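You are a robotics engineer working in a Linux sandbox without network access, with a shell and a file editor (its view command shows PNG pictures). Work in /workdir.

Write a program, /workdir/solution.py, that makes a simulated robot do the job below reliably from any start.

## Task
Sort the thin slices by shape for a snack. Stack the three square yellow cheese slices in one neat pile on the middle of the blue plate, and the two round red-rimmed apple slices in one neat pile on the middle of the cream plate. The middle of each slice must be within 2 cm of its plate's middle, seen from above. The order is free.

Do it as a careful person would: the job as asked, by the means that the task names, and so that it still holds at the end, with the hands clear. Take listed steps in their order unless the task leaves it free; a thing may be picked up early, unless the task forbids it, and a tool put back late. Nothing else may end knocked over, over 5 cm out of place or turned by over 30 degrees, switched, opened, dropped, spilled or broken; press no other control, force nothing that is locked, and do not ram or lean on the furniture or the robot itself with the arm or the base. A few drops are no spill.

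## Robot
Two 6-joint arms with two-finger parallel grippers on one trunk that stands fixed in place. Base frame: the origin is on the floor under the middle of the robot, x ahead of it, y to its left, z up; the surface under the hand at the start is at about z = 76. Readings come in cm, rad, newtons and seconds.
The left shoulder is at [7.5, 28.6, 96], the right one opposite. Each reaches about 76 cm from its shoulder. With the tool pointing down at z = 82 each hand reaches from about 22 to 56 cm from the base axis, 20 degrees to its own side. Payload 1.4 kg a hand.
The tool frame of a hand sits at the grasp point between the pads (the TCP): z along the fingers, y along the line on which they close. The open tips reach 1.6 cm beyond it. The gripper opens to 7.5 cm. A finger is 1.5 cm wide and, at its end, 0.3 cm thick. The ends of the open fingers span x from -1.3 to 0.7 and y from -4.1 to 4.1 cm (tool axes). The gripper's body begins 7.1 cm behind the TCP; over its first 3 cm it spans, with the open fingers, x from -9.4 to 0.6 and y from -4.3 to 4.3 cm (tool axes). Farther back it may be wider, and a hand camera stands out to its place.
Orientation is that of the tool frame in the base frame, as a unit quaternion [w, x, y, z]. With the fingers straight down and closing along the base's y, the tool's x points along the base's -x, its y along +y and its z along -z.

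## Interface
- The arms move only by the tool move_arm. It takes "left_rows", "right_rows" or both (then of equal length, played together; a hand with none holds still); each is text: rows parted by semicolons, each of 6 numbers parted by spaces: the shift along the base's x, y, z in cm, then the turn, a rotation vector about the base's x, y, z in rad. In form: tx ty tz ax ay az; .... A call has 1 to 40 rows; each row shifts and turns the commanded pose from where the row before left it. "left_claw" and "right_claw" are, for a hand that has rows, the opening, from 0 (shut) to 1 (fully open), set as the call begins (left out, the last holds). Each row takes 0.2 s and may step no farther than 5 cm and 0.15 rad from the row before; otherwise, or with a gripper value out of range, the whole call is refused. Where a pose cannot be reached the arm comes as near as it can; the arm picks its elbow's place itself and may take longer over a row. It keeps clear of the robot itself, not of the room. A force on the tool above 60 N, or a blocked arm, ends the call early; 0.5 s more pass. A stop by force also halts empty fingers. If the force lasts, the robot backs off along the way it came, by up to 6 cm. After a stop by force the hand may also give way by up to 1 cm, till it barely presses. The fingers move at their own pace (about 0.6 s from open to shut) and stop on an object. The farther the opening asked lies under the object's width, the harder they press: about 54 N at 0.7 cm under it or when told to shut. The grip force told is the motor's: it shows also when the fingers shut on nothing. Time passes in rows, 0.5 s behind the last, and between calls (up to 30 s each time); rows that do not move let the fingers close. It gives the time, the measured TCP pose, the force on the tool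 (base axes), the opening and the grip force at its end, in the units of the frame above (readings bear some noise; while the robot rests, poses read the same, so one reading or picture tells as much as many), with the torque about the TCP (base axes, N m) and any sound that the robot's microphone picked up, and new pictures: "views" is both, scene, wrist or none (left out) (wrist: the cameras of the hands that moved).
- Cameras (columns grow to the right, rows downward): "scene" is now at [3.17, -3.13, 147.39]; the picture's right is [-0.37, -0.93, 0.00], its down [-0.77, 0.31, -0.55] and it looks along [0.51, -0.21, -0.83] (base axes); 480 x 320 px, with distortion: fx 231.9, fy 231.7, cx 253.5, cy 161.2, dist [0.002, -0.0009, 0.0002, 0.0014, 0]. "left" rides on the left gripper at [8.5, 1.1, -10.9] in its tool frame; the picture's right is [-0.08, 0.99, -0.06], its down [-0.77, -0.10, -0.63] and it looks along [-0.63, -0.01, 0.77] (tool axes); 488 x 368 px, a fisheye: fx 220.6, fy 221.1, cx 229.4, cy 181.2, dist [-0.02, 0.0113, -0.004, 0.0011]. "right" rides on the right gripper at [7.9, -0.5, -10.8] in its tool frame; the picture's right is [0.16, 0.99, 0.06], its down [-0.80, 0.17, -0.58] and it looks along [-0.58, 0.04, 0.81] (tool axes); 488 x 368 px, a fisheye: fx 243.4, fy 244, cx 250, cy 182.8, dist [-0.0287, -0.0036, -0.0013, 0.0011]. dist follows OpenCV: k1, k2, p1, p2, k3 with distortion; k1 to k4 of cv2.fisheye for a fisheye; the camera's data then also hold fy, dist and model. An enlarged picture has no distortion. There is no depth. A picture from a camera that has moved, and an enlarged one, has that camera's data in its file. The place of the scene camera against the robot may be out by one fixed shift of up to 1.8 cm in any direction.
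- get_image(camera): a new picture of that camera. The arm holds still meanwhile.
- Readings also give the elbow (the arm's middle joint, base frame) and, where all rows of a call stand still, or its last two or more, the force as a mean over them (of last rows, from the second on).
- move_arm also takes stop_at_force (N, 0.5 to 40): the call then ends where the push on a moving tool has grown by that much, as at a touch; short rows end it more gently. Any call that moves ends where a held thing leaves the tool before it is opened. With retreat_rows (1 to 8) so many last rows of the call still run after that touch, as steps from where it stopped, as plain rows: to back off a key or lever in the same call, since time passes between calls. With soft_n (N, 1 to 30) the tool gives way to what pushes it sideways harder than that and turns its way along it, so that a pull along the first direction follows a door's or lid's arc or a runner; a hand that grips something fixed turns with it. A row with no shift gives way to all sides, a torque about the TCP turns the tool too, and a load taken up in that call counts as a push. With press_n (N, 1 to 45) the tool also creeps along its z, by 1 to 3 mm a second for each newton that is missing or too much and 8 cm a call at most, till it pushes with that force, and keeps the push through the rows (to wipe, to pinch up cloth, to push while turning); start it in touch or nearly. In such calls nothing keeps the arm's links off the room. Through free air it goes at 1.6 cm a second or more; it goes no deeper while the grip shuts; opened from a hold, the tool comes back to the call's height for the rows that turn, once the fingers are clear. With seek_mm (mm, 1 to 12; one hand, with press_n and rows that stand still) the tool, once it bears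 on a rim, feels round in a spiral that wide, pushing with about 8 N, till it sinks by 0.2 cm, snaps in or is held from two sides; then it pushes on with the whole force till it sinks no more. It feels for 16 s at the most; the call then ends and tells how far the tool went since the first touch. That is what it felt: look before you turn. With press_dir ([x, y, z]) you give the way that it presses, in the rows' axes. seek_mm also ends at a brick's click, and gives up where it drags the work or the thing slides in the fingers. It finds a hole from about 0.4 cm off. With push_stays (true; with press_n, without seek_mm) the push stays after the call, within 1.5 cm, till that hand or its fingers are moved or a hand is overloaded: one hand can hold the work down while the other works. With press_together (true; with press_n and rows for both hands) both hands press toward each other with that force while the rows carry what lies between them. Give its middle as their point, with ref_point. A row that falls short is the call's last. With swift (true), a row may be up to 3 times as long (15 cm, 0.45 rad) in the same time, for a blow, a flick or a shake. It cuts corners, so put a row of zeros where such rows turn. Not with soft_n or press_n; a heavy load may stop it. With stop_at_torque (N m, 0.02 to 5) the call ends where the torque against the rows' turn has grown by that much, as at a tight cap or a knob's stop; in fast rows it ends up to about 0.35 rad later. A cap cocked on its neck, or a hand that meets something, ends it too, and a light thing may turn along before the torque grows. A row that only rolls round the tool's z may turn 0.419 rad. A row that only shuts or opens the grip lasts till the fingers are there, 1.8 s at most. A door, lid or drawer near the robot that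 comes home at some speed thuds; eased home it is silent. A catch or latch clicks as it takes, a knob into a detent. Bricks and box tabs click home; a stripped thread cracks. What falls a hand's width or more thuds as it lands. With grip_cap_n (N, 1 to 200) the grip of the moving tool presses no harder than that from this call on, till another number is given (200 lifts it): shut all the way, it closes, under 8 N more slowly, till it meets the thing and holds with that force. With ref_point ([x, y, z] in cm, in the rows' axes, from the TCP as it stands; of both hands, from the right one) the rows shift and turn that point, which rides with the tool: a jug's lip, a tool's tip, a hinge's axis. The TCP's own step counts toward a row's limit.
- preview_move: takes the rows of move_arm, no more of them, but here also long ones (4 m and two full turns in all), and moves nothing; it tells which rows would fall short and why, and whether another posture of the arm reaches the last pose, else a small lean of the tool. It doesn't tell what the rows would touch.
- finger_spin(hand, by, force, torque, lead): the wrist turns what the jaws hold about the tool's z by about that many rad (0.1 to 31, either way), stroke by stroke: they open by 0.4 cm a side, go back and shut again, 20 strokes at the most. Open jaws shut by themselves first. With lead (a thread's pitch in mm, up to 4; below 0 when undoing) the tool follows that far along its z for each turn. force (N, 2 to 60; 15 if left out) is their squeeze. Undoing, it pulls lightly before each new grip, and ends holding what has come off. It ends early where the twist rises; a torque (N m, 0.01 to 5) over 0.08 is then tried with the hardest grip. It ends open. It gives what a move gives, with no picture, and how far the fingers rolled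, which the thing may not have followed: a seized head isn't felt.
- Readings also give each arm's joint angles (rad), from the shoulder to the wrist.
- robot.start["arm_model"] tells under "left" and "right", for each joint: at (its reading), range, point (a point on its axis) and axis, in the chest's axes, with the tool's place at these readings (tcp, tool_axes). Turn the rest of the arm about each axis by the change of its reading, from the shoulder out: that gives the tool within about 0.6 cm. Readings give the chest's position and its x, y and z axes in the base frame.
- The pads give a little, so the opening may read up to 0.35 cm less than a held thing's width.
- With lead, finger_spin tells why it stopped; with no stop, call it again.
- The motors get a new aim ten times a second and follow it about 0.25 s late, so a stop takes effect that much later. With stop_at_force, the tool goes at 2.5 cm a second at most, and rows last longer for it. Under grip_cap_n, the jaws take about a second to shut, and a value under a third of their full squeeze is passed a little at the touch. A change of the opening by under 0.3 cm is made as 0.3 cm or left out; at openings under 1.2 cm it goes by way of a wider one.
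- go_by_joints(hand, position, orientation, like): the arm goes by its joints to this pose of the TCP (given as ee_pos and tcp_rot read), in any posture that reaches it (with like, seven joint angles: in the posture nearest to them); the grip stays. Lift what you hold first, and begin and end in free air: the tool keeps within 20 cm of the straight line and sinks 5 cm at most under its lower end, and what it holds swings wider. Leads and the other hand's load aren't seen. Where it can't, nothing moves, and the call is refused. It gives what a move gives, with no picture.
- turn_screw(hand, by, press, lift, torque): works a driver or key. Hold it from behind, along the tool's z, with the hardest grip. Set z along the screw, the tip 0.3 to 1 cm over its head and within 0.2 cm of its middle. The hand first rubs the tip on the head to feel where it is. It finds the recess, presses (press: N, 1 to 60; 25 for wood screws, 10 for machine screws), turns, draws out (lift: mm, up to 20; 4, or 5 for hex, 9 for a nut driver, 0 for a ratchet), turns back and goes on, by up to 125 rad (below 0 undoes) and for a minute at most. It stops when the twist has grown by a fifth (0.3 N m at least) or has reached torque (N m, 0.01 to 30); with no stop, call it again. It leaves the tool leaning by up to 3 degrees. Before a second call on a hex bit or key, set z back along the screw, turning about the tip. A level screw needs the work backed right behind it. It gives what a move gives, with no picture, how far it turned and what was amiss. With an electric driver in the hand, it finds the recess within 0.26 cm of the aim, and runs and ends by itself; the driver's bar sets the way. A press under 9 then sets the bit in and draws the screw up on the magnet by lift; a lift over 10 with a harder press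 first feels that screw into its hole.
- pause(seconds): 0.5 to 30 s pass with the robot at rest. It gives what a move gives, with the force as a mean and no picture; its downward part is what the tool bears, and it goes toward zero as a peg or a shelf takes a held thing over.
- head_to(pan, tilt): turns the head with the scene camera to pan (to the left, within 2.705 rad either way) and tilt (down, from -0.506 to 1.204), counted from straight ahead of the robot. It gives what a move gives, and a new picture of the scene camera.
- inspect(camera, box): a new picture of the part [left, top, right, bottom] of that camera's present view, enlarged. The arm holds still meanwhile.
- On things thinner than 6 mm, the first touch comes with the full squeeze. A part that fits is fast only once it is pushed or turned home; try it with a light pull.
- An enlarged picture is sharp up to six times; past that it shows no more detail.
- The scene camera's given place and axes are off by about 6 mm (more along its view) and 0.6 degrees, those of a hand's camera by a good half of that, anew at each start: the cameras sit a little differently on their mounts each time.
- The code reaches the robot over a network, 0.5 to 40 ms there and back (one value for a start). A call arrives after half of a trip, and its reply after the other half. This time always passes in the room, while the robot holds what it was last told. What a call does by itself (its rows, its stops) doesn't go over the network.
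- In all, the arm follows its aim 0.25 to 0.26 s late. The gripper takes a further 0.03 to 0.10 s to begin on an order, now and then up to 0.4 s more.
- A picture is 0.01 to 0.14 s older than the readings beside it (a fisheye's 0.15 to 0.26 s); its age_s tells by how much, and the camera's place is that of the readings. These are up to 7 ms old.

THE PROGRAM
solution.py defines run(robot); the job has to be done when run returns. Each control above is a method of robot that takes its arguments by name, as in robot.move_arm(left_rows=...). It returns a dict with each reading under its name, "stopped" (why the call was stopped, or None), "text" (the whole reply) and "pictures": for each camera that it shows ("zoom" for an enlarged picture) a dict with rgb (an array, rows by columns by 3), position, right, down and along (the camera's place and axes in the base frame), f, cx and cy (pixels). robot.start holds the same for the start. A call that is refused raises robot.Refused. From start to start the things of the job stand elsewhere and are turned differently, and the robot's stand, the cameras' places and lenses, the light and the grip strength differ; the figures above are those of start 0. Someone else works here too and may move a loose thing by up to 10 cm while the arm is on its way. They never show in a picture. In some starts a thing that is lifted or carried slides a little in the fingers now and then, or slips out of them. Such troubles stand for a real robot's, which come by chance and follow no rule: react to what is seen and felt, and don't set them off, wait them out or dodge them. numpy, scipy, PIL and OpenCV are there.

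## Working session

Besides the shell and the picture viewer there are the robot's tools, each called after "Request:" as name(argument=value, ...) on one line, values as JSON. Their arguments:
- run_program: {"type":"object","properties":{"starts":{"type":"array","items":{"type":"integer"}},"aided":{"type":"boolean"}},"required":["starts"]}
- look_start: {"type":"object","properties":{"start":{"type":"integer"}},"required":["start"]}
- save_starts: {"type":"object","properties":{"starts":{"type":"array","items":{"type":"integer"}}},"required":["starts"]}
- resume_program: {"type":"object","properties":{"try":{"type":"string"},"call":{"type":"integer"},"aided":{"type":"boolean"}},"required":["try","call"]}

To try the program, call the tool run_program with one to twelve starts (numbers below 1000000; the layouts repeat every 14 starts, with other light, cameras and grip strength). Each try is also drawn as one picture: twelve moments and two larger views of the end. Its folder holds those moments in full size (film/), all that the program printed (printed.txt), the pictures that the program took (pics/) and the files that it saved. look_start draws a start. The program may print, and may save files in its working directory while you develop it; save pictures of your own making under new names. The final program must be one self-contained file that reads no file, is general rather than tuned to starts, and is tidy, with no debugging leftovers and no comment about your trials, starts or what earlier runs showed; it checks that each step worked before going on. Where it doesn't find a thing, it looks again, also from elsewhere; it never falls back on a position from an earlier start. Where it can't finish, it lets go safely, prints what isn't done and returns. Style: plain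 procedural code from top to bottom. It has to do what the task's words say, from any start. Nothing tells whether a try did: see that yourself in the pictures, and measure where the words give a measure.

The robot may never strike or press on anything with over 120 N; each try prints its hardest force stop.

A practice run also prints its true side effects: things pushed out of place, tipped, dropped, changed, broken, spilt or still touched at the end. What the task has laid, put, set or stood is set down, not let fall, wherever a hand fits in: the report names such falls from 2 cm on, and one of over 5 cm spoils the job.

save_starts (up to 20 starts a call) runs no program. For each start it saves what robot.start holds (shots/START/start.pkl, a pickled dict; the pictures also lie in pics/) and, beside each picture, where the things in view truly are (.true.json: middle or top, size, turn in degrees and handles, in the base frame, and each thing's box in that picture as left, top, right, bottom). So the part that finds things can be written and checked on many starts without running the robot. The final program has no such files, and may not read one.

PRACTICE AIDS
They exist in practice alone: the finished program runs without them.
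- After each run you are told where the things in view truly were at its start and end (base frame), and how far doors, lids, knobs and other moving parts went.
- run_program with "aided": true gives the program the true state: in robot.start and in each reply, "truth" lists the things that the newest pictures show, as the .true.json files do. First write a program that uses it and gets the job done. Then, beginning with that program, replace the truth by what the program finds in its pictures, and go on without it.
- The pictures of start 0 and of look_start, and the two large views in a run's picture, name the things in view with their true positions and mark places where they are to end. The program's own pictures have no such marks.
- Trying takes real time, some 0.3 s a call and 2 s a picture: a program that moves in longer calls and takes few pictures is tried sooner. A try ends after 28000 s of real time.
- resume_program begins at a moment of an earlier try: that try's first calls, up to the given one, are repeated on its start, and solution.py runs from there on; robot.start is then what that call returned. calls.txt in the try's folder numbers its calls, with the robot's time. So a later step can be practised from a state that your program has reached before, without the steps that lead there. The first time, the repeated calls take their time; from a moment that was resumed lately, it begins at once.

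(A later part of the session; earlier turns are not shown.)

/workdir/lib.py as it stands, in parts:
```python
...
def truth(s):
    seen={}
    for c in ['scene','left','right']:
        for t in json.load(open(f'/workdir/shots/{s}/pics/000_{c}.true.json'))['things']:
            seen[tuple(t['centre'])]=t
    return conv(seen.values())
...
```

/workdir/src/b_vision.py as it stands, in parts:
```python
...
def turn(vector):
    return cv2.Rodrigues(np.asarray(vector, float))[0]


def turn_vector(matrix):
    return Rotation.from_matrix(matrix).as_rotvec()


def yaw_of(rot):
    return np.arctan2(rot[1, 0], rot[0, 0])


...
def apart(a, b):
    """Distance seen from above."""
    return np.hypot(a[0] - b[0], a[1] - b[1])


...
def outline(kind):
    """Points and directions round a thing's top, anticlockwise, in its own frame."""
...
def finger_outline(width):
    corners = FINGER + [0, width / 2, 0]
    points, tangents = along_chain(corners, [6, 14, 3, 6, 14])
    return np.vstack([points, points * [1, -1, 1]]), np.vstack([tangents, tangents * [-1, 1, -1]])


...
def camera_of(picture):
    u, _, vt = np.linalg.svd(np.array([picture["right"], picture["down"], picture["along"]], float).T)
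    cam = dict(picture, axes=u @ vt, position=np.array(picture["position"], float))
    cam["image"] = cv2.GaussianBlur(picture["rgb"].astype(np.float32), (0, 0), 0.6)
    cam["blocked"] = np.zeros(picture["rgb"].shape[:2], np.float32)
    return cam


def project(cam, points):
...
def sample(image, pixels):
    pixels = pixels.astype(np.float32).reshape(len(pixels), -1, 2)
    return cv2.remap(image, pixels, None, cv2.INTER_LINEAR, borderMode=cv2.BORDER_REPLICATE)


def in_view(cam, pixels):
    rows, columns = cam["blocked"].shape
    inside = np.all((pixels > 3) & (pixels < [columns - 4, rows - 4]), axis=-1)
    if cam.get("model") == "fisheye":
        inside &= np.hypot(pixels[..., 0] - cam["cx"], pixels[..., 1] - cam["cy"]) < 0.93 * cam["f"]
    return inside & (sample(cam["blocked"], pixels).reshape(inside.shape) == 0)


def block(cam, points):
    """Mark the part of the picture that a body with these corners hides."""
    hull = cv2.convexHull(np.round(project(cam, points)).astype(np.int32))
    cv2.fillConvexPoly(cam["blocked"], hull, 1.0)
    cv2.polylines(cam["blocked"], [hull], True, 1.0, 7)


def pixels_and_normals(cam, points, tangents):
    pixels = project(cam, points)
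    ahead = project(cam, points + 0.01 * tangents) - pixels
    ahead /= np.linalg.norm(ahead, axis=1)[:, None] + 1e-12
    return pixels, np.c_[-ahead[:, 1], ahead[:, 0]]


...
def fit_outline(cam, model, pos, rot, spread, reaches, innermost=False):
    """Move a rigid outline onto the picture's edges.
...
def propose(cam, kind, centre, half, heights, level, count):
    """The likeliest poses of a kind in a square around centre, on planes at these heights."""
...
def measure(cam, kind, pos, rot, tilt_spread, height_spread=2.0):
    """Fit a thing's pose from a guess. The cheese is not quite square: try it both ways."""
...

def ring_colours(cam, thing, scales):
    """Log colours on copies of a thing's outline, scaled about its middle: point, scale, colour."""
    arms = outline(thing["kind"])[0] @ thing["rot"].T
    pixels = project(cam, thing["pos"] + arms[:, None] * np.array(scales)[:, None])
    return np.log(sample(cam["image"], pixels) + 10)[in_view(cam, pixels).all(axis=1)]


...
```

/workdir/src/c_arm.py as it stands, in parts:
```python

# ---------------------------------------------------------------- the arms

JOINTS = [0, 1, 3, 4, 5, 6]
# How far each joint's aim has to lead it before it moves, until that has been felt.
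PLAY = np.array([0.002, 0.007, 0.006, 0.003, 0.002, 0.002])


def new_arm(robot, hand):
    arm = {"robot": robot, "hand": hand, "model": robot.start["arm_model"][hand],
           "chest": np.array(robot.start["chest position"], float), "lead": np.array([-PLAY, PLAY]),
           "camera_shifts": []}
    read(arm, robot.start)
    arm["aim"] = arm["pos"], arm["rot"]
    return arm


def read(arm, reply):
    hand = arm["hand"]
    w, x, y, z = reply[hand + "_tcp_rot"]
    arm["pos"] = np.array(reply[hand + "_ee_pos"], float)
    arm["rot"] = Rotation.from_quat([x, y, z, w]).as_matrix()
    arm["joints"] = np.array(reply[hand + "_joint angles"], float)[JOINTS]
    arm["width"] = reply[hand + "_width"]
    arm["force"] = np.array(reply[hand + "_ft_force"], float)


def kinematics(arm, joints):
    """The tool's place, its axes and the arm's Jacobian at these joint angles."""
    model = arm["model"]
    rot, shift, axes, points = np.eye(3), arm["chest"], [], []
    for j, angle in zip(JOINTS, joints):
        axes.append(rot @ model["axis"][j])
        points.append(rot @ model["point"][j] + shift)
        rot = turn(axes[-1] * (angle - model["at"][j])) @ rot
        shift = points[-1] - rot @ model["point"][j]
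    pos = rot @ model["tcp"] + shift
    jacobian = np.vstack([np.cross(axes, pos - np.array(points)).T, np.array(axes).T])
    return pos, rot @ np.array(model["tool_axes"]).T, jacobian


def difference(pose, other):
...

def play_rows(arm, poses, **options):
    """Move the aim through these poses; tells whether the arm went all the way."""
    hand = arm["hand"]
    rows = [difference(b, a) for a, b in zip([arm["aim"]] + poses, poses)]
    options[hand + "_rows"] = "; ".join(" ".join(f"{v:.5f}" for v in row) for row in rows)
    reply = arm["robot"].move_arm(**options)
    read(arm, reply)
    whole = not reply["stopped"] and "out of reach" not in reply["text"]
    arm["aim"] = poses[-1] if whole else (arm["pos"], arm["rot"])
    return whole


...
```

```bash
cd /workdir; mkdir -p old; cp -r src old/src_v0
python - <<'EOF'
s=open('src/b_vision.py').read()
s=s[:s.index('def ring_colours')]
s+='''def looks_right(cam, thing):
    """Whether a fitted outline has the edges and the colours of its kind."""
    kind = thing["kind"]
    if thing["seen"] < 0.45 or thing["support"] < (0.75 if kind in SLICES else 0.55):
        return False
    arms = outline(kind)[0] @ thing["rot"].T
    pixels = project(cam, thing["pos"] + arms[:, None] * np.c_[[0.5, 0.75, 0.85, 1.0, 1.04, 1.08, 1.15]])
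    rings = np.log(sample(cam["image"], pixels) + 10)[in_view(cam, pixels).all(axis=1)]
    if len(rings) < 16:
        return False
    inside = np.median(rings[:, 2], axis=0)
    contrast = inside - np.median(rings[:, 6], axis=0)
    yellow = (inside[0] + inside[1]) / 2 - inside[2]
    if kind not in SLICES:
        blue = contrast[2] - contrast[0] - 2 * yellow
        return blue > 0.55 if kind == "blue" else blue < 0.35 and contrast[1] > 0.3
    red_rim = np.median((rings[:, 3:6, 0] - rings[:, 3:6, 1]).max(axis=1)) - (inside[0] - inside[1])
    even = np.percentile(np.abs(rings[:, :2] - inside).max(axis=2), 70) < 0.2
    if kind == "apple":
        return even and yellow > 0.12 and red_rim > 0.06
    return even and yellow > 0.28 and np.abs(contrast).max() > 0.1


def find(cam, centre, half, expected, tilt_spread):
    """The plates and slices in a square round centre, on a table that is about at z = 0."""
    above = cam["position"][2]
    fits = []
    for kind in HEIGHT:
        lowest = 1.06 * (above - HEIGHT[kind])
        highest = max(3.0, 0.96 * (above - (PILE_TOP if kind in SLICES else HEIGHT[kind])))
        heights = above - lowest / 1.08 ** np.arange(np.clip(np.log(lowest / highest) / 0.077 + 1, 1, 8))
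        guesses = [(thing["pos"], thing["rot"]) for thing in expected
                   if thing["kind"] == kind and in_view(cam, project(cam, thing["pos"][None]))[0]]
        guesses += propose(cam, kind, centre * [1, 1, 0], half, heights, np.eye(3), 6 if kind in SLICES else 3)
        fits += [measure(cam, kind, pos, rot, tilt_spread) for pos, rot in guesses]
    things = []
    for thing in sorted(fits, key=lambda fit: -fit["merit"]):
        upright = thing["rot"][2, 2] > (0.8 if thing["kind"] in SLICES else 0.96)
        on_table = abs(thing["pos"][2] - 1.5) < 2.5 + 0.12 * thing["range"]
        if upright and on_table and looks_right(cam, thing) and not any(twins(cam, thing, t) for t in things):
            things.append(thing)
    return things


def twins(cam, thing, other):
    """Whether two fits in one picture stand for the same thing."""
    if thing["kind"] not in SLICES or other["kind"] not in SLICES:
        return thing["kind"] == other["kind"]
    gap = np.linalg.norm(project(cam, thing["pos"]) - project(cam, other["pos"]))
    return gap < 1.6 * cam["f"] / thing["range"]


def plate_under(thing, things):
    """The plate that a slice lies on or leans on, if any."""
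    for other in things:
        if other["kind"] not in SLICES and apart(thing["pos"], other["pos"]) < PLATE_RADIUS + 1.5:
            return other
    return None


def level(cam, things, known, pivot, tilt_spread):
    """Turn about pivot and lift the camera and its things till they rest on z = 0.

    Returns that turn and that lift.
    """
    rows, misses, spreads = list(np.eye(3)), [0, 0, 0], [tilt_spread, tilt_spread, 2.0]
    for thing in things:
        if thing["kind"] in SLICES and plate_under(thing, things + known):
            continue
        x, y, _ = thing["pos"] - pivot
        rows += [[y, -x, 1], [0, 1, 0], [-1, 0, 0]]
        misses += [HEIGHT[thing["kind"]] - thing["pos"][2], -thing["rot"][0, 2], -thing["rot"][1, 2]]
        doubt = (1.0 if thing["kind"] in SLICES else 0.5) / (thing["seen"] * thing["support"]) ** 2
        spreads += [0.05 + 0.012 * doubt * (cam["position"][2] + 0.3 * thing["range"])]
        spreads += [0.0013 * doubt * thing["range"]] * 2
    rows, misses = np.array(rows) / np.c_[spreads], np.array(misses) / spreads
    weights = np.ones(len(rows))
    for _ in range(8):
        best = np.linalg.solve(rows.T * weights @ rows, rows.T @ (weights * misses))
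        weights[3:] = 1 / (1 + ((rows @ best - misses)[3:] / 1.5) ** 2)
    tilt, lift = turn([best[0], best[1], 0]), best[2] * UP
    cam["position"], cam["axes"] = pivot + lift + tilt @ (cam["position"] - pivot), tilt @ cam["axes"]
    for thing in things:
        thing["pos"], thing["rot"] = pivot + lift + tilt @ (thing["pos"] - pivot), tilt @ thing["rot"]
    return tilt, lift


def lay_flat(cam, things, known):
    """Take out small tilts, and the heights of far things, which one picture tells poorly."""
    for thing in things:
        far = thing["range"] > FAR
        if far or thing["kind"] not in SLICES or thing["rot"][2, 2] > np.cos(FLAT):
            thing["rot"] = turn(yaw_of(thing["rot"]) * UP)
        if far:
            piled = thing["kind"] in SLICES and plate_under(thing, things + known)
            height = 2.0 if piled else HEIGHT[thing["kind"]]
            ray = thing["pos"] - cam["position"]
            thing["pos"] = thing["pos"] + ray * (height - thing["pos"][2]) / ray[2]


def merge(cam, things, known):
    """The things just seen, and those known before that this picture says nothing against."""
    kept = []
    for old in known:
        same = [thing for thing in things if thing["kind"] == old["kind"]]
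        if old["kind"] in SLICES:
            shown = in_view(cam, project(cam, old["pos"] + outline(old["kind"])[0] @ old["rot"].T)).mean()
            missed = shown > 0.8 and np.linalg.norm(old["pos"] - cam["position"]) < 22
            gone = missed or any(apart(old["pos"], thing["pos"]) < 4.5 for thing in same)
        else:
            gone = bool(same)
        if not gone:
            kept.append(dict(old, fresh=False))
    return [dict(thing, fresh=True) for thing in things] + kept
'''
open('src/b_vision.py','w').write(s)
EOF
cat > src/a_head.py <<'EOF'
"""Stack the cheese slices on the blue plate and the apple slices on the cream plate.

The head camera tells roughly where everything lies. The hand cameras, calibrated against
their own fingertips, then measure each slice and plate relative to the hand.

Lengths are in cm, in the base's axes but with the table at z = 0. The pose of a slice or
plate is that of the middle of its top face or rim.
"""
import cv2
import numpy as np
from scipy.ndimage import gaussian_filter1d, maximum_filter, uniform_filter1d
from scipy.spatial.transform import Rotation

UP = np.array([0.0, 0.0, 1.0])
TABLE_GUESS = 76.0

SLICES = {"cheese": 3, "apple": 2}
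PLATE_FOR = {"cheese": "blue", "apple": "cream"}
CHEESE_HALF = np.array([2.9, 2.6])
APPLE_RADIUS = 3.2
FLESH_RADIUS = 2.96
PLATE_RADIUS = 9.55
PLATE_FLOOR = 0.4
PLATE_PROFILE = [5.2, 6.9, PLATE_RADIUS], [PLATE_FLOOR, 1.7, 2.15]
HEIGHT = {"cheese": 0.8, "apple": 0.9, "blue": 2.15, "cream": 2.15}
PILE_TOP = 2.8
# Mixes of red, green and blue in which each kind stands out from what is around it.
CHANNEL = {"cheese": [0.5, 0.9, -0.6], "apple": [-0.3, 1.2, 0.1],
           "blue": [-1.0, 0.0, 1.0], "cream": [0.2, 0.4, 0.4]}
FAR = 28.0
FLAT = 0.09

# The gripper in tool axes, a finger's y counted from its pad outward: the finger's outline
# as the hand's camera sees it, and the corners of the parts that hide the table from it.
OPEN = 7.5
FINGER = np.array([[0.68, 1.36, -2.67], [0.68, 0.745, -1.19], [0.68, 0.26, 1.53],
                   [0.68, 0.0, 1.53], [-0.61, 0.0, 1.53], [-2.64, 0.0, -1.27]])
FINGER_ROOT = np.array([[0.68, 0.75, -1.2], [-2.64, 0.0, -1.27], [0.68, 0.0, -1.2], [0.68, 2.8, -5.6],
                        [-6.5, 0.0, -6.5], [0.68, 0.0, -7.5], [0.68, 2.8, -7.5]])
PALM = np.array([[x, y, z] for x in (0.6, -9.4) for y in (-5, 5) for z in (-6.8, -12)])
TIP = FINGER[3]
LENS = np.array([8.5, 0.0, -10.9])

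SIDE = {"left": 1, "right": -1}
JOINTS = [0, 1, 3, 4, 5, 6]
# How far each joint's aim has to lead it before it moves, and the error that is let stand.
PLAY = np.array([0.001, 0.008, 0.004, 0.002, 0.001, 0.001])
DEAD = np.array([0.0015, 0.0015, 0.0015, 0.002, 0.003, 0.005])

MIDDLE = np.array([34.0, 0.0, 0.0])
HOVER = 7.0
CARRY = 4.2
TIP_GAP = 0.2
GRIP_N = 5
EOF
python - <<'EOF'
s=open('/workdir/src/c_arm.py').read()
a=s.index('def read(arm'); b=s.index('def play_rows')
mid=s[a:b]
new='''

# ---------------------------------------------------------------- the arms

def new_arm(robot, hand):
    """An arm's state. offset and skew lead from its readings to where the tool truly is."""
    arm = {"robot": robot, "hand": hand, "model": robot.start["arm_model"][hand],
           "chest": np.array(robot.start["chest position"], float),
           "offset": -TABLE_GUESS * UP, "skew": np.eye(3), "camera_shifts": [], "held": None}
    read(arm, robot.start)
    arm["aim"] = arm["read"]
    return arm


def read(arm, reply):
    hand = arm["hand"]
    w, x, y, z = reply[hand + "_tcp_rot"]
    arm["read"] = np.array(reply[hand + "_ee_pos"], float), Rotation.from_quat([x, y, z, w]).as_matrix()
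    arm["joints"] = np.array(reply[hand + "_joint angles"], float)[JOINTS]
    arm["width"] = reply[hand + "_width"]


def tool_pose(arm):
    return arm["read"][0] + arm["offset"], arm["skew"] @ arm["read"][1]


def as_read(arm, pose):
    return pose[0] - arm["offset"], arm["skew"].T @ pose[1]


def jacobian_of(arm):
    model = arm["model"]
    rot, shift, axes, points = np.eye(3), arm["chest"], [], []
    for j, angle in zip(JOINTS, arm["joints"]):
        axes.append(rot @ model["axis"][j])
        points.append(rot @ model["point"][j] + shift)
        rot = turn(axes[-1] * (angle - model["at"][j])) @ rot
        shift = points[-1] - rot @ model["point"][j]
    return np.vstack([np.cross(axes, arm["read"][0] - np.array(points)).T, np.array(axes).T])


def difference(pose, other):
    return np.r_[pose[0] - other[0], turn_vector(pose[1] @ other[1].T)]


def raised(pose, height):
    return pose[0] + height * UP, pose[1]


def between(first, last, shares):
    step = difference(last, first)
    return [(first[0] + s * step[:3], turn(s * step[3:]) @ first[1]) for s in shares]


def tool_axes(heading, pitch):
    """Fingers down, leaning by pitch toward heading, and closing level across it."""
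    return turn(heading * UP) @ turn([0, np.pi - pitch, 0])


def heading_of(rot):
    return np.arctan2(-rot[0, 1], rot[1, 1])


def rows_through(arm, aims):
    rows = [difference(b, a) for a, b in zip([arm["aim"]] + aims, aims)]
    return {arm["hand"] + "_rows": "; ".join(" ".join(f"{v:.5f}" for v in row) for row in rows)}


def reachable(arm, poses):
    reply = arm["robot"].preview_move(**rows_through(arm, [as_read(arm, pose) for pose in poses]))
    return "short" not in reply["text"]


def play_rows(arm, aims, **options):
    """Move the arm's aim through these poses; tells whether it went all the way."""
    reply = arm["robot"].move_arm(**rows_through(arm, aims), **options)
    read(arm, reply)
    whole = not reply["stopped"] and "out of reach" not in reply["text"]
    arm["aim"] = aims[-1] if whole else arm["read"]
    return whole


def set_fingers(arm, opening):
    play_rows(arm, [arm["aim"]], grip_cap_n=GRIP_N, **{arm["hand"] + "_claw": opening})


def glide(arm, pose, pace=3.5):
    """Go straight to a pose, easing in and out."""
    aim = as_read(arm, pose)
    step = difference(aim, arm["aim"])
    n = int(np.ceil(1.6 * max(np.linalg.norm(step[:3]) / pace * 1.15, np.linalg.norm(step[3:]) / 0.14))) + 1
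    aims = between(arm["aim"], aim, (1 - np.cos(np.pi * np.arange(1, n + 1) / n)) / 2)
    return all(play_rows(arm, aims[i:i + 40]) for i in range(0, n, 40))


def is_at(arm, pose, slack=1.0):
    """Whether the tool is at a pose; along its heading it may be off the most."""
    miss = difference(pose, tool_pose(arm))
    along = miss[:3] @ turn(heading_of(pose[1]) * UP)
    return np.all(np.abs(along) < slack * np.array([0.2, 0.12, 0.12])) and np.linalg.norm(miss[3:]) < slack * 0.02


def settle(arm, pose, slack=1.0):
    """Come to a pose in short, slow moves, each joint's aim leading it by what its friction takes."""
    goal = as_read(arm, pose)
    for _ in range(7):
        if is_at(arm, pose, slack):
            break
        jacobian = jacobian_of(arm)
        wanted = np.linalg.solve(jacobian, difference(goal, arm["read"]))
        lead = np.linalg.solve(jacobian, difference(arm["aim"], arm["read"]))
        way = np.sign(wanted)
        lead = np.where(np.abs(wanted) > DEAD, 0.8 * wanted + way * np.clip(way * lead, PLAY, 0.03), lead)
        extra = jacobian @ (lead - wanted)
        aim = goal[0] + extra[:3], turn(extra[3:]) @ goal[1]
        step = difference(aim, arm["aim"])
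        n = int(min(40, 2 + max(np.linalg.norm(step[:3]) / 0.4, np.linalg.norm(step[3:]) / 0.03)))
        if not play_rows(arm, between(arm["aim"], aim, np.arange(1, n + 1) / n)):
            return False
    return True


def rise(arm, height):
    """Take the fingertips straight up to this height, the first bit with care."""
    pose = tool_pose(arm)
    way = height - (pose[0] + pose[1] @ TIP)[2]
    if way > 0.5:
        return settle(arm, raised(pose, min(way, 1.4)), 3.0) and glide(arm, raised(pose, way), 1.5)
    return True


def park(arm):
    """Take the hand up and aside, out of the head camera's view of the table."""
    rise(arm, HOVER)
    glide(arm, (np.array([25.0, 45.0 * SIDE[arm["hand"]], 22.0]), tool_axes(0.3 * SIDE[arm["hand"]], 0.0)))
'''
open('/workdir/src/c_arm.py','w').write(new)
EOF
cat > src/d_look.py <<'EOF'


# ---------------------------------------------------------------- looking

def survey(robot, arms, views):
    """What the head camera finds, zoomed in, from each of these pans and tilts."""
    known = []
    for pan, tilt in views:
        wide = camera_of(robot.head_to(pan=pan, tilt=tilt)["pictures"]["scene"])
        half = wide["f"] * np.array([0.525, 0.35])
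        box = np.round(np.r_[[wide["cx"], wide["cy"]] - half, [wide["cx"], wide["cy"]] + half])
        cam = camera_of(robot.inspect(camera="scene", box=box.astype(int).tolist())["pictures"]["zoom"])
        cam["position"] = cam["position"] - TABLE_GUESS * UP
        centre = cam["position"] - cam["axes"][:, 2] * cam["position"][2] / cam["axes"][2, 2]
        things = find(cam, centre, 42, [], 0.02)
        things = [thing for thing in things if abs(thing["pos"][2] - 1.5) < 6]
        _, lift = level(cam, things, known, centre, 0.01)
        lay_flat(cam, things, known)
        known = merge(cam, things, known)
        for arm in arms:
            if not arm.get("levelled"):
                arm["offset"] = lift - TABLE_GUESS * UP
    return known


def calibrate(arm, picture):
    """Note how far off the open fingers show from where the camera's data put them."""
    cam, (pos, rot) = camera_of(picture), arm["read"]
    model = finger_outline(arm["width"])
    points = pos + model[0] @ rot.T
    normals = pixels_and_normals(cam, points, model[1] @ rot.T)[1]
    shifts = np.mgrid[-1:1:21j, -1:1:21j, -2.1:2.1:15j].reshape(3, -1).T @ cam["axes"].T
    pixels = project(cam, points + shifts[:, None])
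    edges = np.linalg.norm(sample(cam["image"], pixels + normals) - sample(cam["image"], pixels - normals), axis=2)
    shift = shifts[np.argmax(np.sqrt(edges).mean(axis=1))]
    fit = fit_outline(cam, model, pos + shift, rot, [1, 1, 1, 0.001, 0.001, 0.001], (0.2, 0.12, 0.1))
    if fit["support"] > 0.75:
        arm["camera_shifts"].append((fit["pos"] - pos) @ rot)


def hand_camera(arm, picture):
    """The hand's camera where it truly is, with the gripper masked out."""
    cam, (pos, rot) = camera_of(picture), tool_pose(arm)
    shift = np.median(arm["camera_shifts"] or [np.zeros(3)], axis=0)
    cam["position"] = pos + arm["skew"] @ (cam["position"] - arm["read"][0]) - rot @ shift
    cam["axes"] = arm["skew"] @ cam["axes"]
    for part in (FINGER[1:], FINGER_ROOT):
        for side in (1, -1):
            block(cam, pos + ((part + [0, arm["width"] / 2, 0]) * [1, side, 1]) @ rot.T)
    block(cam, pos + PALM @ rot.T)
    return cam


def in_hand(pose, thing):
    """A thing's pose in the frame of a tool at this pose."""
    return {"kind": thing["kind"], "pos": (thing["pos"] - pose[0]) @ pose[1], "rot": pose[1].T @ thing["rot"]}


def track_held(arm, cam):
    """Measure how the slice sits in the fingers now, and mask it out of the picture."""
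    (pos, rot), kind = tool_pose(arm), arm["held"]["kind"]
    held = {"kind": kind, "pos": pos + rot @ arm["held"]["pos"], "rot": rot @ arm["held"]["rot"]}
    guesses = [(held["pos"], held["rot"])] + propose(cam, kind, held["pos"], 2.0, (-0.4, 0, 0.4), held["rot"], 2)
    fits = [measure(cam, kind, *guess, 0.15, 0.5) for guess in guesses]
    fits = [fit for fit in fits if looks_right(cam, fit) and np.linalg.norm(fit["pos"] - held["pos"]) < 2.5]
    held = max(fits, key=lambda fit: fit["merit"], default=held)
    arm["held"] = in_hand((pos, rot), held)
    top = 1.1 * outline(kind)[0]
    block(cam, held["pos"] + np.vstack([top, top - HEIGHT[kind] * UP]) @ held["rot"].T)


def look(arm, known):
    """Look with the hand's camera, correct where the tool is thought to be, and update the things."""
    reply = arm["robot"].move_arm(**rows_through(arm, [arm["aim"]]), views="wrist")
    read(arm, reply)
    picture = reply["pictures"][arm["hand"]]
    if arm["width"] > OPEN - 0.2 and len(arm["camera_shifts"]) < 5:
        calibrate(arm, picture)
    for _ in range(2):
        cam, pivot = hand_camera(arm, picture), tool_pose(arm)[0]
        if arm["held"]:
            track_held(arm, cam)
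        things = find(cam, pivot, 22, known, 0.08)
        tilt, lift = level(cam, things, known, pivot, 0.05)
        arm["skew"], arm["offset"], arm["levelled"] = tilt @ arm["skew"], arm["offset"] + lift, True
        if tilt[2, 2] > np.cos(0.035) and abs(lift[2]) < 0.6:
            break
    lay_flat(cam, things, known)
    return merge(cam, things, known)
EOF
cat > src/e_plan.py <<'EOF'


# ---------------------------------------------------------------- planning

def strain(arm, pose):
    """How awkward a pose is for the arm, from its elbow's and wrist's angles; inf out of reach."""
    pos, rot = as_read(arm, pose)
    wrist = pos + rot @ [-4.4, 0, -16.65] - arm["chest"] - [6, 30 * SIDE[arm["hand"]], 0]
    plane = turn(np.arctan2(wrist[1], wrist[0]) * UP)
    wrist, rot = wrist @ plane, plane.T @ rot
    lean = np.arctan2(rot[0, 2], -rot[2, 2])
    ahead, above = wrist[0] - 2 - 7.4 * np.sin(lean), wrist[2] + 7.4 * np.cos(lean)
    bend = 2 * np.arccos(min(np.hypot(ahead, above) / 51.6, 1))
    droop = np.pi / 2 + np.arctan2(above, ahead) - bend / 2 - lean
    front = np.array([np.cos(lean), 0, np.sin(lean)])
    roll = np.arctan2(front @ rot[:, 1], -front @ rot[:, 0])
    if not 0.35 < bend < 2.5 or droop > 1.7 or abs(roll) > 1.8:
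        return np.inf
    return (0.6 / bend) ** 2 + (roll / 1.2) ** 4 + (bend / 2.2) ** 8 + 10 * max(droop - 1.55, 0)


def room(things, points, slope):
    """How far the lowest point is above the things; beside a thing its top falls off at this slope."""
    least = np.inf
    for thing in things:
        local = (points - thing["pos"]) @ thing["rot"]
        radius = np.hypot(local[:, 0], local[:, 1])
        if thing["kind"] == "cheese":
            beside = np.linalg.norm(np.maximum(np.abs(local[:, :2]) - CHEESE_HALF, 0), axis=1)
        else:
            beside = np.maximum(radius - (APPLE_RADIUS if thing["kind"] == "apple" else PLATE_RADIUS), 0)
        top = 0 if thing["kind"] in SLICES else np.interp(radius, *PLATE_PROFILE) - HEIGHT[thing["kind"]]
        least = min(least, np.min(local[:, 2] - top + slope * beside))
    return least


def crowding(things, pose):
    """How near the open fingers and the camera come to these things; inf where they would touch."""
    points = pose[0] + np.vstack([finger_outline(OPEN)[0], LENS]) @ pose[1].T
    points[-1, 2] -= 2.4
    near = [thing for thing in things if apart(thing["pos"], pose[0]) < 26]
    if room(near, points, 4.0) < -0.15:
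        return np.inf
    return 8 * max(0.15 - room(near, points, 0.6), 0)


def grasp_pose(thing, heading, pitch):
    """The tool's pose that takes a slice by its edges; for cheese, by the sides nearest the heading."""
    angle = heading - yaw_of(thing["rot"])
    if thing["kind"] == "cheese":
        angle = np.round(angle / (np.pi / 2)) * np.pi / 2
    frame = thing["rot"] @ turn(angle * UP)
    rot = frame @ tool_axes(0, pitch)
    return thing["pos"] + frame @ [0.85 * pitch - 0.65, 0, TIP_GAP - HEIGHT[thing["kind"]]] - rot @ TIP, rot


def put_pose(held, top, yaw):
    """The tool's pose that lays the held slice flat, turned by yaw, the middle of its top at top."""
    rot = turn(yaw * UP) @ held["rot"].T
    return top - rot @ held["pos"], rot


def best_put(arm, held, top, pile_yaw, things):
    """The least cost and its yaw of laying the held slice there, cheese square with its pile."""
    options = [(np.inf, 0.0)]
    for step in range(24):
        yaw = (pile_yaw or 0.0) + step * np.pi / 12
        askew = 0 if pile_yaw is None or step % 12 == 0 else 0.7 if step % 6 == 0 else 8
        pose = put_pose(held, top, yaw)
        options.append((askew + max(strain(arm, pose), strain(arm, raised(pose, 3.5))), yaw))
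    others = [thing for thing in things if apart(thing["pos"], top) > 2.5]
    for cost, yaw in sorted(options):
        if cost < np.inf and crowding(others, put_pose(held, top, yaw)) < np.inf:
            return cost, yaw
    return np.inf, 0.0


def ways(arms, things, thing, top, pile_yaw):
    """Each arm's best way, at each lean of the tool, to take a slice and lay it at top."""
    others = [other for other in things if other is not thing]
    step = np.pi / 2 if thing["kind"] == "cheese" else np.pi / 12
    found = []
    for arm in arms:
        for pitch in np.radians(np.arange(5, 41, 5)):
            grasps = []
            for heading in yaw_of(thing["rot"]) + np.arange(0, 6.2, step):
                pose = grasp_pose(thing, heading, pitch)
                cost = max(strain(arm, pose), strain(arm, raised(pose, HOVER)))
                if cost < np.inf:
                    cost += crowding(others, pose) + sum(
                        3 for pos, rot in arm["failed"] if apart(pos, pose[0]) < 5 and np.trace(rot.T @ pose[1]) > 2.9)
                    grasps.append((cost, heading, pose))
            for cost, heading, pose in sorted(grasps, key=lambda grasp: grasp[0])[:2]:
                held = in_hand(pose, thing)
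                put_cost, yaw = best_put(arm, held, top, pile_yaw, others)
                cost += put_cost + 4 * pitch ** 2 + (pitch / 0.62) ** 8
                if cost < np.inf:
                    found.append({"cost": cost, "arm": arm, "thing": thing, "heading": heading, "pitch": pitch,
                                  "grasp": pose, "put": put_pose(held, top, yaw)})
    return found


def plate_for(kind, things):
    return next((thing for thing in things if thing["kind"] == PLATE_FOR[kind]), None)


def lying_on(plate, things):
    return [thing for thing in things if thing["kind"] in SLICES and plate_under(thing, [plate])]


def free_spot(job, things, kind):
    """A clear place on the table, among where things have lain, that both hands reach well."""
    hull = cv2.convexHull(np.float32(job["table"]))
    spots = []
    for x, y in np.mgrid[-12:13:2, -20:21:2].reshape(2, -1).T + MIDDLE[:2]:
        if cv2.pointPolygonTest(hull, (x, y), True) > 3:
            top = np.array([x, y, HEIGHT[kind]])
            spots.append((apart(top, MIDDLE) + 10 * max(2 - clearance(things, top), 0), top))
    return min(spots, key=lambda spot: spot[0])[1]


def clearance(things, top):
    """The gap between the things and the open fingers round a slice at this place."""
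    return min([apart(top, thing["pos"]) - 4.3 - (3.9 if thing["kind"] in SLICES else PLATE_RADIUS)
                for thing in things], default=np.inf)


def next_place(job, things, kind):
    """Where the top of a kind's next slice belongs, and the yaw of the cheese under it."""
    plate = plate_for(kind, things)
    pile = lying_on(plate, things)
    height = PLATE_FLOOR + (job["count"][kind] + 1) * HEIGHT[kind] - HEIGHT[plate["kind"]]
    return plate["pos"] + height * UP, yaw_of(pile[0]["rot"]) if pile and kind == "cheese" else None


def loose_slices(job, things):
    """The slices that aren't the top of a tidy pile on their own plate."""
    return [thing for thing in things if thing["kind"] in SLICES and
            (thing["kind"] in job["untidy"] or apart(thing["pos"], plate_for(thing["kind"], things)["pos"]) > 2.5)]


def plan(job, things, choices, arms):
    """The best move of one of these slices: onto its pile, or to where a hand can do that better."""
    loose = loose_slices(job, things)
    moves = []
    for thing in choices:
        kind, others = thing["kind"], [other for other in things if other is not thing]
        if any(other["kind"] in SLICES and apart(other["pos"], thing["pos"]) < 5
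               and other["pos"][2] > thing["pos"][2] + 0.3 for other in others):
            continue
        blocked = any(other is not thing for other in lying_on(plate_for(kind, things), loose))
        in_the_way = plate_under(thing, things) is not None
        place, spot = next_place(job, others, kind), free_spot(job, others, kind)
        found = [] if blocked else [dict(way, spot=None) for way in ways(arms, things, thing, *place)]
        if in_the_way or (not blocked and apart(spot, thing["pos"]) > 5):
            there = dict(thing, pos=spot, rot=turn(0.3 * UP))
            onward = min([way["cost"] for way in ways(job["arms"], others, there, *place)], default=np.inf)
            onward = min(onward, 20) if in_the_way else onward
            found += [dict(way, spot=spot, cost=way["cost"] + onward + 2)
                      for way in ways(arms, things, thing, spot, None) if onward < np.inf]
        moves += [dict(move, cost=move["cost"] - 30 * in_the_way) for move in found]
    for move in sorted(moves, key=lambda move: move["cost"])[:40]:
        grasp, put = move["grasp"], move["put"]
        if reachable(move["arm"], [raised(grasp, HOVER), grasp, raised(grasp, CARRY), raised(put, 3.5), put]):
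            return move
    return None
EOF
cat > src/f_job.py <<'EOF'


# ---------------------------------------------------------------- the job

def found_again(things, old, within):
    """The freshly seen thing of this kind nearest to where it was."""
    near = [thing for thing in things
            if thing["fresh"] and thing["kind"] == old["kind"] and apart(thing["pos"], old["pos"]) < within]
    return min(near, key=lambda thing: apart(thing["pos"], old["pos"]), default=None)


def check_pile(job, things, kind):
    """Count a pile by its height and see that it is tidy; False if the picture doesn't tell."""
    plate = plate_for(kind, things)
    pile = lying_on(plate, things)
    if not plate["fresh"] or not all(thing["fresh"] for thing in pile):
        return False
    tidy = all(thing["kind"] == kind and apart(thing["pos"], plate["pos"]) < 1.0
               and thing["rot"][2, 2] > np.cos(FLAT) for thing in pile)
    job["untidy"] = job["untidy"] - {kind} if tidy else job["untidy"] | {kind}
    if pile:
        floor = plate["pos"][2] - HEIGHT[plate["kind"]] + PLATE_FLOOR
        job["count"][kind] = max(1, round((max(thing["pos"][2] for thing in pile) - floor) / HEIGHT[kind]))
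    else:
        job["count"][kind] = 0
    return True


def approach(job, things, move):
    """Hover over the slice and plan anew from what the hand sees, till that plan is the one at hand."""
    arm = move["arm"]
    for _ in range(3):
        hover = raised(move["grasp"], HOVER)
        if not glide(arm, hover):
            break
        things = look(arm, things)
        choices = [thing for thing in loose_slices(job, things)
                   if thing["fresh"] and apart(thing["pos"], move["thing"]["pos"]) < 5.5]
        move = plan(job, things, choices, [arm])
        if move is None:
            break
        if apart(move["grasp"][0], hover[0]) < 4 and np.trace(move["grasp"][1].T @ hover[1]) > 2.85:
            return things, move
    return things, None


def pick(things, move):
    """Lower the open fingers round the slice, looking at each step, and take it. None if that fails."""
    arm, thing = move["arm"], move["thing"]
    if not glide(arm, raised(grasp_pose(thing, move["heading"], move["pitch"]), 3.0), 1.5):
        return None
    for height in (1.5, 0.0):
        for _ in range(4):
            grasp = grasp_pose(thing, move["heading"], move["pitch"])
            if height == 0 and not settle(arm, raised(grasp, min(0.8, (tool_pose(arm)[0] - grasp[0])[2])), 1.3):
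                return None
            if not settle(arm, raised(grasp, height)):
                return None
            things = look(arm, things)
            thing = found_again(things, thing, 1.5)
            if thing is None:
                return None
            if is_at(arm, raised(grasp_pose(thing, move["heading"], move["pitch"]), height), 1.6):
                break
        else:
            if not is_at(arm, raised(grasp_pose(thing, move["heading"], move["pitch"]), height), 3.0):
                return None
    arm["held"] = in_hand(tool_pose(arm), thing)
    set_fingers(arm, 0.0)
    if not (holding(arm) and rise(arm, CARRY + TIP_GAP) and holding(arm)):
        return None
    return [other for other in things if other is not thing]


def holding(arm):
    return 4.4 < arm["width"] < 6.9


def carry(job, arm, things, spot):
    """Bring the held slice over its pile, or over a spot on the table, as the hand now sees it.

    Returns the things and the place and yaw to lay it at, or no place if it can't be laid there.
    """
    kind = arm["held"]["kind"]
    for round_ in range(5):
        top, pile_yaw = next_place(job, things, kind) if spot is None else (spot, None)
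        cost, yaw = best_put(arm, arm["held"], top, pile_yaw, things)
        if cost == np.inf:
            break
        over = put_pose(arm["held"], top * [1, 1, 0] + (CARRY + HEIGHT[kind]) * UP, yaw)
        miss = difference(over, tool_pose(arm))
        if round_ > 0 and np.linalg.norm(miss[:3]) < 3.5 and np.linalg.norm(miss[3:]) < 0.3:
            return things, (top, yaw)
        if not (glide(arm, over, 2.5) and holding(arm)):
            break
        things = look(arm, things)
        if spot is None and (not check_pile(job, things, kind) or kind in job["untidy"]):
            break
        if spot is not None and clearance(things, spot) < 0.3:
            spot = free_spot(job, things, kind)
    return things, None


def lay_down(arm, things, top, yaw):
    """Lower the held slice to this place, following the plate if it is on one, and let go."""
    kind = arm["held"]["kind"]
    plate = plate_under({"pos": top}, things)
    over = put_pose(arm["held"], top, yaw)
    if not glide(arm, raised(over, (tool_pose(arm)[0] - over[0])[2]), 1.5):
        return None
    for height in (1.4, 0.12):
        for _ in range(3):
            if not (settle(arm, raised(put_pose(arm["held"], top, yaw), height)) and holding(arm)):
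                return None
            things = look(arm, things)
            seen = plate and found_again(things, plate, 15)
            if seen:
                if apart(seen["pos"], plate["pos"]) > 1.5:
                    return None
                top, plate = top + seen["pos"] - plate["pos"], seen
            if is_at(arm, raised(put_pose(arm["held"], top, yaw), height), 2.0):
                break
    let_go(arm)
    return things + [{"kind": kind, "pos": top, "rot": turn(yaw * UP), "fresh": False}]


def let_go(arm):
    set_fingers(arm, 1.0)
    arm["held"] = None
    rise(arm, HOVER)


def put(job, arm, things, spot):
    """Lay the held slice where it is meant to go, or failing that on the table, and look at it."""
    kind = arm["held"]["kind"]
    for attempt in range(5):
        things, place = carry(job, arm, things, spot)
        laid = place and lay_down(arm, things, *place)
        if laid:
            things = look(arm, laid)
            if spot is None:
                job["count"][kind] += 1
                check_pile(job, things, kind)
            return
        if not holding(arm):
            return
        rise(arm, CARRY + TIP_GAP)
        if place is None or attempt > 1:
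            spot = free_spot(job, things, kind)


def make_move(job, things, move):
    arm, tried = move["arm"], move["grasp"]
    things, move = approach(job, things, move)
    things = move and pick(things, move)
    if things is None:
        arm["failed"].append(move["grasp"] if move else tried)
    else:
        put(job, arm, things, move["spot"])
    let_go(arm)
    park(arm)


def run(robot):
    arms = [new_arm(robot, hand) for hand in SIDE]
    job = {"arms": arms, "count": dict.fromkeys(SLICES, 0), "untidy": set(), "table": []}
    for arm in arms:
        arm["failed"] = []
        calibrate(arm, robot.start["pictures"][arm["hand"]])
        park(arm)
    for _ in range(12):
        things = survey(robot, arms, [(0.0, 1.1)])
        job["table"] += [point[:2] for thing in things for point in thing["pos"] + outline(thing["kind"])[0][::8] @ thing["rot"].T]
        move = plan(job, things, loose_slices(job, things), arms)
        if move is None:
            break
        make_move(job, things, move)
    print(job["count"], job["untidy"])
EOF
cat > dev.py <<'EOF'

import pickle as _pk, time as _tm, copy as _cp, traceback as _tb
np.set_printoptions(precision=2,suppress=True,linewidth=220)
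_LOG=[]; _LOOKS=[]; _T=[0]
class _Log:
    def __init__(s,r): s.r=r; s.start=r.start; s.Refused=r.Refused; _LOG.append(('start',{},r.start))
    def __getattr__(s,n):
        def f(**k):
            o=getattr(s.r,n)(**k); _LOG.append((n,k,o)); _T[0]=o.get('time_s',_T[0])
            if o.get('stopped') or (n=='move_arm' and 'out of reach' in o['text']) or 'sound' in o['text'].lower(): print('   !!',len(_LOG)-1,n,o.get('stopped'),o['text'][:300].replace('\n',' | '))
            if n=='preview_move': print('   preview',o['text'][:400].replace('\n',' | '))
            return o
        return f
def _fmt(t):
    return '%s(%.1f,%.1f,%.2f y%.0f t%.0f s%.2f v%.1f r%.0f)'%(t['kind'][:2],*t['pos'],np.degrees(yaw_of(t['rot']))%180 if t['kind']=='cheese' else 0,np.degrees(np.arccos(min(1,t['rot'][2,2]))),t.get('support',0),t.get('seen',0),t.get('range',0))
def _state(arm): return _cp.deepcopy({k:v for k,v in arm.items() if k!='robot'})
_look=look
def look(arm,known):
    before=_state(arm); t0=_tm.time(); o=_look(arm,known); n=len(_LOG)-1
    _LOOKS.append(dict(n=n,before=before,after=_state(arm),known=_cp.deepcopy(known),out=_cp.deepcopy(o)))
    p,R=tool_pose(arm); h=arm['held']
    print(' look',n,'%.0fs'%_T[0],arm['hand'][0],'tip',p+R@TIP,'hd %.0f pt %.0f'%(np.degrees(heading_of(R)),np.degrees(np.arccos(-R[2,2]))),'off %.2f'%arm['offset'][2],'skew',np.degrees(turn_vector(arm['skew']))[:2],'w %.2f'%arm['width'],
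          ('held',h['pos'],np.degrees((R@h['rot'][:,2])@turn(heading_of(R)*UP))[:2]) if h else '')
    print('      ',' '.join(_fmt(t) for t in o if t['fresh']))
    return o
_survey=survey
def survey(*a):
    o=_survey(*a); print('SURVEY',len(_LOG)-1,' '.join(_fmt(t) for t in o)); return o
_plan=plan
def plan(*a):
    t0=_tm.process_time(); m=_plan(*a)
    print('PLAN %.1fs'%(_tm.process_time()-t0),m and (m['arm']['hand'],_fmt(m['thing']),'cost %.1f hd %.0f pitch %.0f puthd %.0f'%(m['cost'],np.degrees(heading_of(m['grasp'][1])),np.degrees(m['pitch']),np.degrees(heading_of(m['put'][1]))),m['spot'])); return m
_sf=set_fingers
def set_fingers(arm,o):
    _sf(arm,o); print(' fingers',len(_LOG)-1,o,'->',arm['width'],_LOG[-1][2][arm['hand']+'_finger_force'])
_cp_=check_pile
def check_pile(job,things,kind):
    o=_cp_(job,things,kind); pl=plate_for(kind,things); print(' pile',kind,o,job['count'],job['untidy'],[t['pos']-pl['pos']+[0,0,2.15] for t in lying_on(pl,things)]); return o
_run=run
def run(robot):
    L=_Log(robot)
    try: _run(L)
    except Exception: print(_tb.format_exc()); print('CRASH')
    finally: _pk.dump((_LOG,_LOOKS),open('log.pkl','wb'))
EOF
cat src/*.py dev.py > solution.py; python -c "import solution"; grep -n "def tool\b\|def tool(" lib.py; python - <<'EOF'
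from lib import *
import time
st=pickle.load(open('shots/0/start.pkl','rb'))
class R:
    start=st
    def preview_move(s,**k): return {'text':''}
for s in range(14):
    arms=[new_arm(R(),h) for h in SIDE]
    for a in arms: a['failed']=[]
    T=truth(s); z=T[0]['pos'][2]-HEIGHT[T[0]['kind']]
    for t in T: t['pos'][2]-=z; t['fresh']=True
    job={"arms": arms, "count": dict.fromkeys(SLICES, 0), "untidy": set(), "table": [p[:2] for t in T for p in t['pos']+outline(t['kind'])[0][::8]@t['rot'].T]}
    out=[]; t0=time.time()
    for i in range(9):
        m=plan(job,T,loose_slices(job,T),arms)
        if not m: break
        t=m['thing']; h=in_hand(m['grasp'],t); p,Rr=m['put']
        new=dict(t,pos=p+Rr@h['pos'],rot=Rr@h['rot'])
        out.append('%s%s%s p%.0f c%.1f'%(m['arm']['hand'][0].upper(),t['kind'][0],'' if m['spot'] is None else '>R',np.degrees(m['pitch']),m['cost']))
        T=[o for o in T if o is not t and not(m['spot'] is None and o['kind']==t['kind'] and apart(o['pos'],new['pos'])<1)]+[new]
        if m['spot'] is None: job['count'][t['kind']]+=1
    print(s,job['count'],' | '.join(out),'%.0fs'%(time.time()-t0))
EOF
```

```text
24:def tool(r,h):
0 {'cheese': 3, 'apple': 2} Ra p10 c0.8 | Ra p5 c0.9 | Lc p15 c1.1 | Lc p15 c1.2 | Rc p25 c3.7 3s
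1 {'cheese': 3, 'apple': 2} Lc p5 c0.9 | Ra p15 c1.0 | Lc p5 c1.1 | Ra p20 c1.2 | Rc>R p5 c3.6 | Lc p10 c1.4 4s
2 {'cheese': 3, 'apple': 2} Ra p15 c0.9 | Ra p5 c1.0 | Lc p15 c1.4 | Lc p15 c2.6 | Rc p30 c4.1 3s
3 {'cheese': 3, 'apple': 2} Lc p10 c1.0 | Lc p10 c1.0 | Ra p15 c1.0 | Ra p20 c1.2 | Rc>R p5 c3.4 | Lc p15 c0.8 2s
4 {'cheese': 3, 'apple': 2} Lc p15 c1.1 | Ra p25 c1.5 | Ra p20 c1.6 | Lc p10 c2.1 | Lc p30 c3.3 3s
5 {'cheese': 3, 'apple': 2} Ra p20 c1.1 | Ra p15 c1.2 | Lc p15 c1.2 | Lc p15 c1.6 | Lc p25 c1.7 3s
6 {'cheese': 3, 'apple': 2} Ra p10 c0.7 | Lc p10 c0.8 | Ra p5 c1.3 | Lc p10 c1.5 | Rc p30 c3.5 3s
7 {'cheese': 3, 'apple': 2} Ra p20 c1.5 | Lc p25 c1.9 | Lc p25 c2.1 | Ra p30 c2.2 | Lc p25 c3.1 3s
8 {'cheese': 3, 'apple': 2} Lc p10 c0.9 | Lc p10 c1.1 | Ra p20 c1.1 | Ra p15 c1.9 | Lc p25 c2.2 4s
9 {'cheese': 3, 'apple': 2} Lc p10 c1.2 | Ra p25 c1.6 | Ra p25 c1.7 | Lc p10 c2.2 | Rc>R p5 c4.2 | Lc p15 c1.6 3s
10 {'cheese': 3, 'apple': 2} Ra p10 c0.6 | Ra p5 c1.0 | Lc p20 c1.4 | Lc p20 c2.1 | Lc p30 c4.9 3s
11 {'cheese': 3, 'apple': 2} Ra p20 c1.3 | Lc p25 c1.8 | Ra p25 c1.9 | Lc p25 c2.6 | Rc>R p5 c4.2 | Lc p25 c2.3 3s
12 {'cheese': 3, 'apple': 2} Ra p20 c1.3 | Ra p15 c1.4 | Lc p30 c2.6 | Lc p30 c3.0 | Rc>R p5 c5.3 | Lc p30 c3.5 2s
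13 {'cheese': 3, 'apple': 2} Lc p10 c0.7 | Ra p15 c0.8 | Ra p5 c0.9 | Lc p10 c1.6 | Rc p25 c3.6 3s
```

Request:
run_program(starts=[0], aided=true)

```text
start 0: the program ran to its end; ended at 927 s after 651 calls; force stops 0; side effects: none; picture: runs/009_start0/film.png
truly, at the start (base frame, cm): raclette cheese slice middle [34.4, 11.4, 76.4], turned 109.0 degrees; side plate middle [49.6, 6.2, 77.1], turned -176.0 degrees; raclette cheese slice middle [33.8, -5.4, 76.4], turned 169.0 degrees; raclette cheese slice middle [34.3, -24.7, 76.4], turned 157.0 degrees; apple slice middle [25.6, -3.1, 76.4], turned -177.0 degrees; side plate middle [50.5, -18.6, 77.1], turned 178.0 degrees; apple slice middle [34.0, -16.2, 76.4], turned 165.0 degrees
truly, at the end (base frame, cm): raclette cheese slice middle [34.4, 11.4, 76.4], turned 109.0 degrees; side plate middle [49.6, 6.2, 77.1], turned -176.0 degrees; raclette cheese slice middle [33.8, -5.4, 76.4], turned 169.0 degrees; raclette cheese slice middle [34.3, -24.7, 76.4], turned 157.0 degrees; apple slice middle [50.3, -18.8, 76.9], turned 123.0 degrees; side plate middle [50.5, -18.6, 77.1], turned 178.0 degrees; apple slice middle [34.0, -14.9, 76.4], turned 98.0 degrees
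 cr(50.4,-18.2,2.15 y0 t0 s1.00 v0.5 r26) ch(35.7,12.9,0.80 y16 t0 s0.92 v0.6 r29) ch(34.1,-24.0,0.80 y156 t0 s0.89 v1.0 r15)
 look 607 865s r tip [ 33.4  -14.29   0.34] hd 30 pt 3 off -76.23 skew [-2.97  0.85] w 6.09 ('held', array([-0.  ,  0.01,  1.26]), array([0.16, 0.95]))
       ch(33.6,-4.7,0.65 y168 t0 s1.00 v0.5 r19) ch(34.1,-23.9,0.72 y157 t0 s0.88 v1.0 r14) ch(34.0,7.0,2.32 y15 t0 s0.92 v0.6 r28)
 look 609 868s r tip [ 33.42 -14.32   0.68] hd 30 pt 3 off -76.18 skew [-2.82  1.22] w 6.09 ('held', array([ 0.03, -0.01,  1.26]), array([-0.29, -0.21]))
       ch(33.9,-4.3,0.28 y167 t0 s1.00 v0.5 r19) cr(50.3,-18.1,2.05 y0 t0 s1.00 v0.5 r25) ch(35.2,11.3,0.80 y17 t0 s0.92 v0.6 r29) ch(34.0,-24.0,0.78 y157 t0 s0.95 v1.0 r14)
 fingers 610 1.0 -> 7.48 0.1
 look 613 873s r tip [ 33.12 -14.2    6.06] hd 30 pt 2 off -75.98 skew [-2.22  1.47] w 7.48 
       ch(33.7,-4.7,0.93 y168 t0 s1.00 v0.6 r22) ch(35.0,12.4,0.80 y19 t0 s1.00 v0.5 r34) cr(50.3,-18.1,1.97 y0 t0 s1.00 v0.7 r28) ap(33.8,-14.1,0.89 y0 t0 s0.98 v1.0 r18) ch(33.8,-23.9,0.88 y158 t0 s0.88 v1.0 r19)
 fingers 614 1.0 -> 7.48 0.0
SURVEY 619 ap(50.9,-18.2,2.00 y0 t0 s1.00 v1.0 r86) ch(34.9,11.6,0.80 y109 t0 s0.97 v1.0 r77) ch(34.5,-5.1,0.80 y169 t0 s1.00 v1.0 r75) ap(34.9,-14.7,0.90 y0 t0 s0.98 v1.0 r77) cr(51.3,-18.1,2.15 y0 t0 s1.00 v1.0 r85) bl(50.1,6.6,2.15 y0 t0 s1.00 v1.0 r82) ch(34.9,-24.0,0.80 y68 t0 s0.80 v1.0 r80)
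   preview every row is in reach
PLAN 0.8s ('right', 'ap(34.9,-14.7,0.90 y0 t0 s0.98 v1.0 r77)', 'cost 0.9 hd 0 pitch 10 puthd 15', None)
 look 622 889s r tip [ 34.15 -14.45   6.8 ] hd -0 pt 10 off -75.89 skew [-2.05  1.5 ] w 7.48 
       ch(34.8,12.6,0.80 y109 t0 s1.00 v0.5 r32) ch(34.4,-24.3,0.58 y156 t0 s0.98 v1.0 r21) ap(34.0,-14.1,0.97 y0 t0 s1.00 v1.0 r18) ap(49.7,-18.2,2.00 y0 t0 s1.00 v1.0 r30) ch(33.7,-4.7,1.11 y168 t0 s1.00 v1.0 r21) cr(50.4,-17.9,2.15 y0 t0 s1.00 v0.6 r30)
   preview every row is in reach
PLAN 0.3s ('right', 'ap(34.0,-14.1,0.97 y0 t0 s1.00 v1.0 r18)', 'cost 0.8 hd 0 pitch 5 puthd 30', None)
 look 632 900s r tip [ 33.37 -13.99   1.67] hd 1 pt 5 off -75.95 skew [-1.81  1.83] w 7.48 
       ap(33.9,-14.0,0.91 y0 t0 s1.00 v1.0 r14) ch(34.3,-24.2,0.58 y157 t0 s1.00 v1.0 r18) ch(33.6,-4.6,1.04 y167 t0 s1.00 v0.9 r17)
 look 643 912s r tip [ 33.53 -13.9    0.44] hd -0 pt 6 off -75.75 skew [-2.28  1.53] w 7.48 
       ch(33.9,-4.3,0.78 y168 t0 s0.98 v0.9 r17) ch(34.2,-24.2,0.81 y157 t0 s0.92 v1.0 r17)
 fingers 644 1.0 -> 7.48 0.1
{'cheese': 0, 'apple': 1} set()
```

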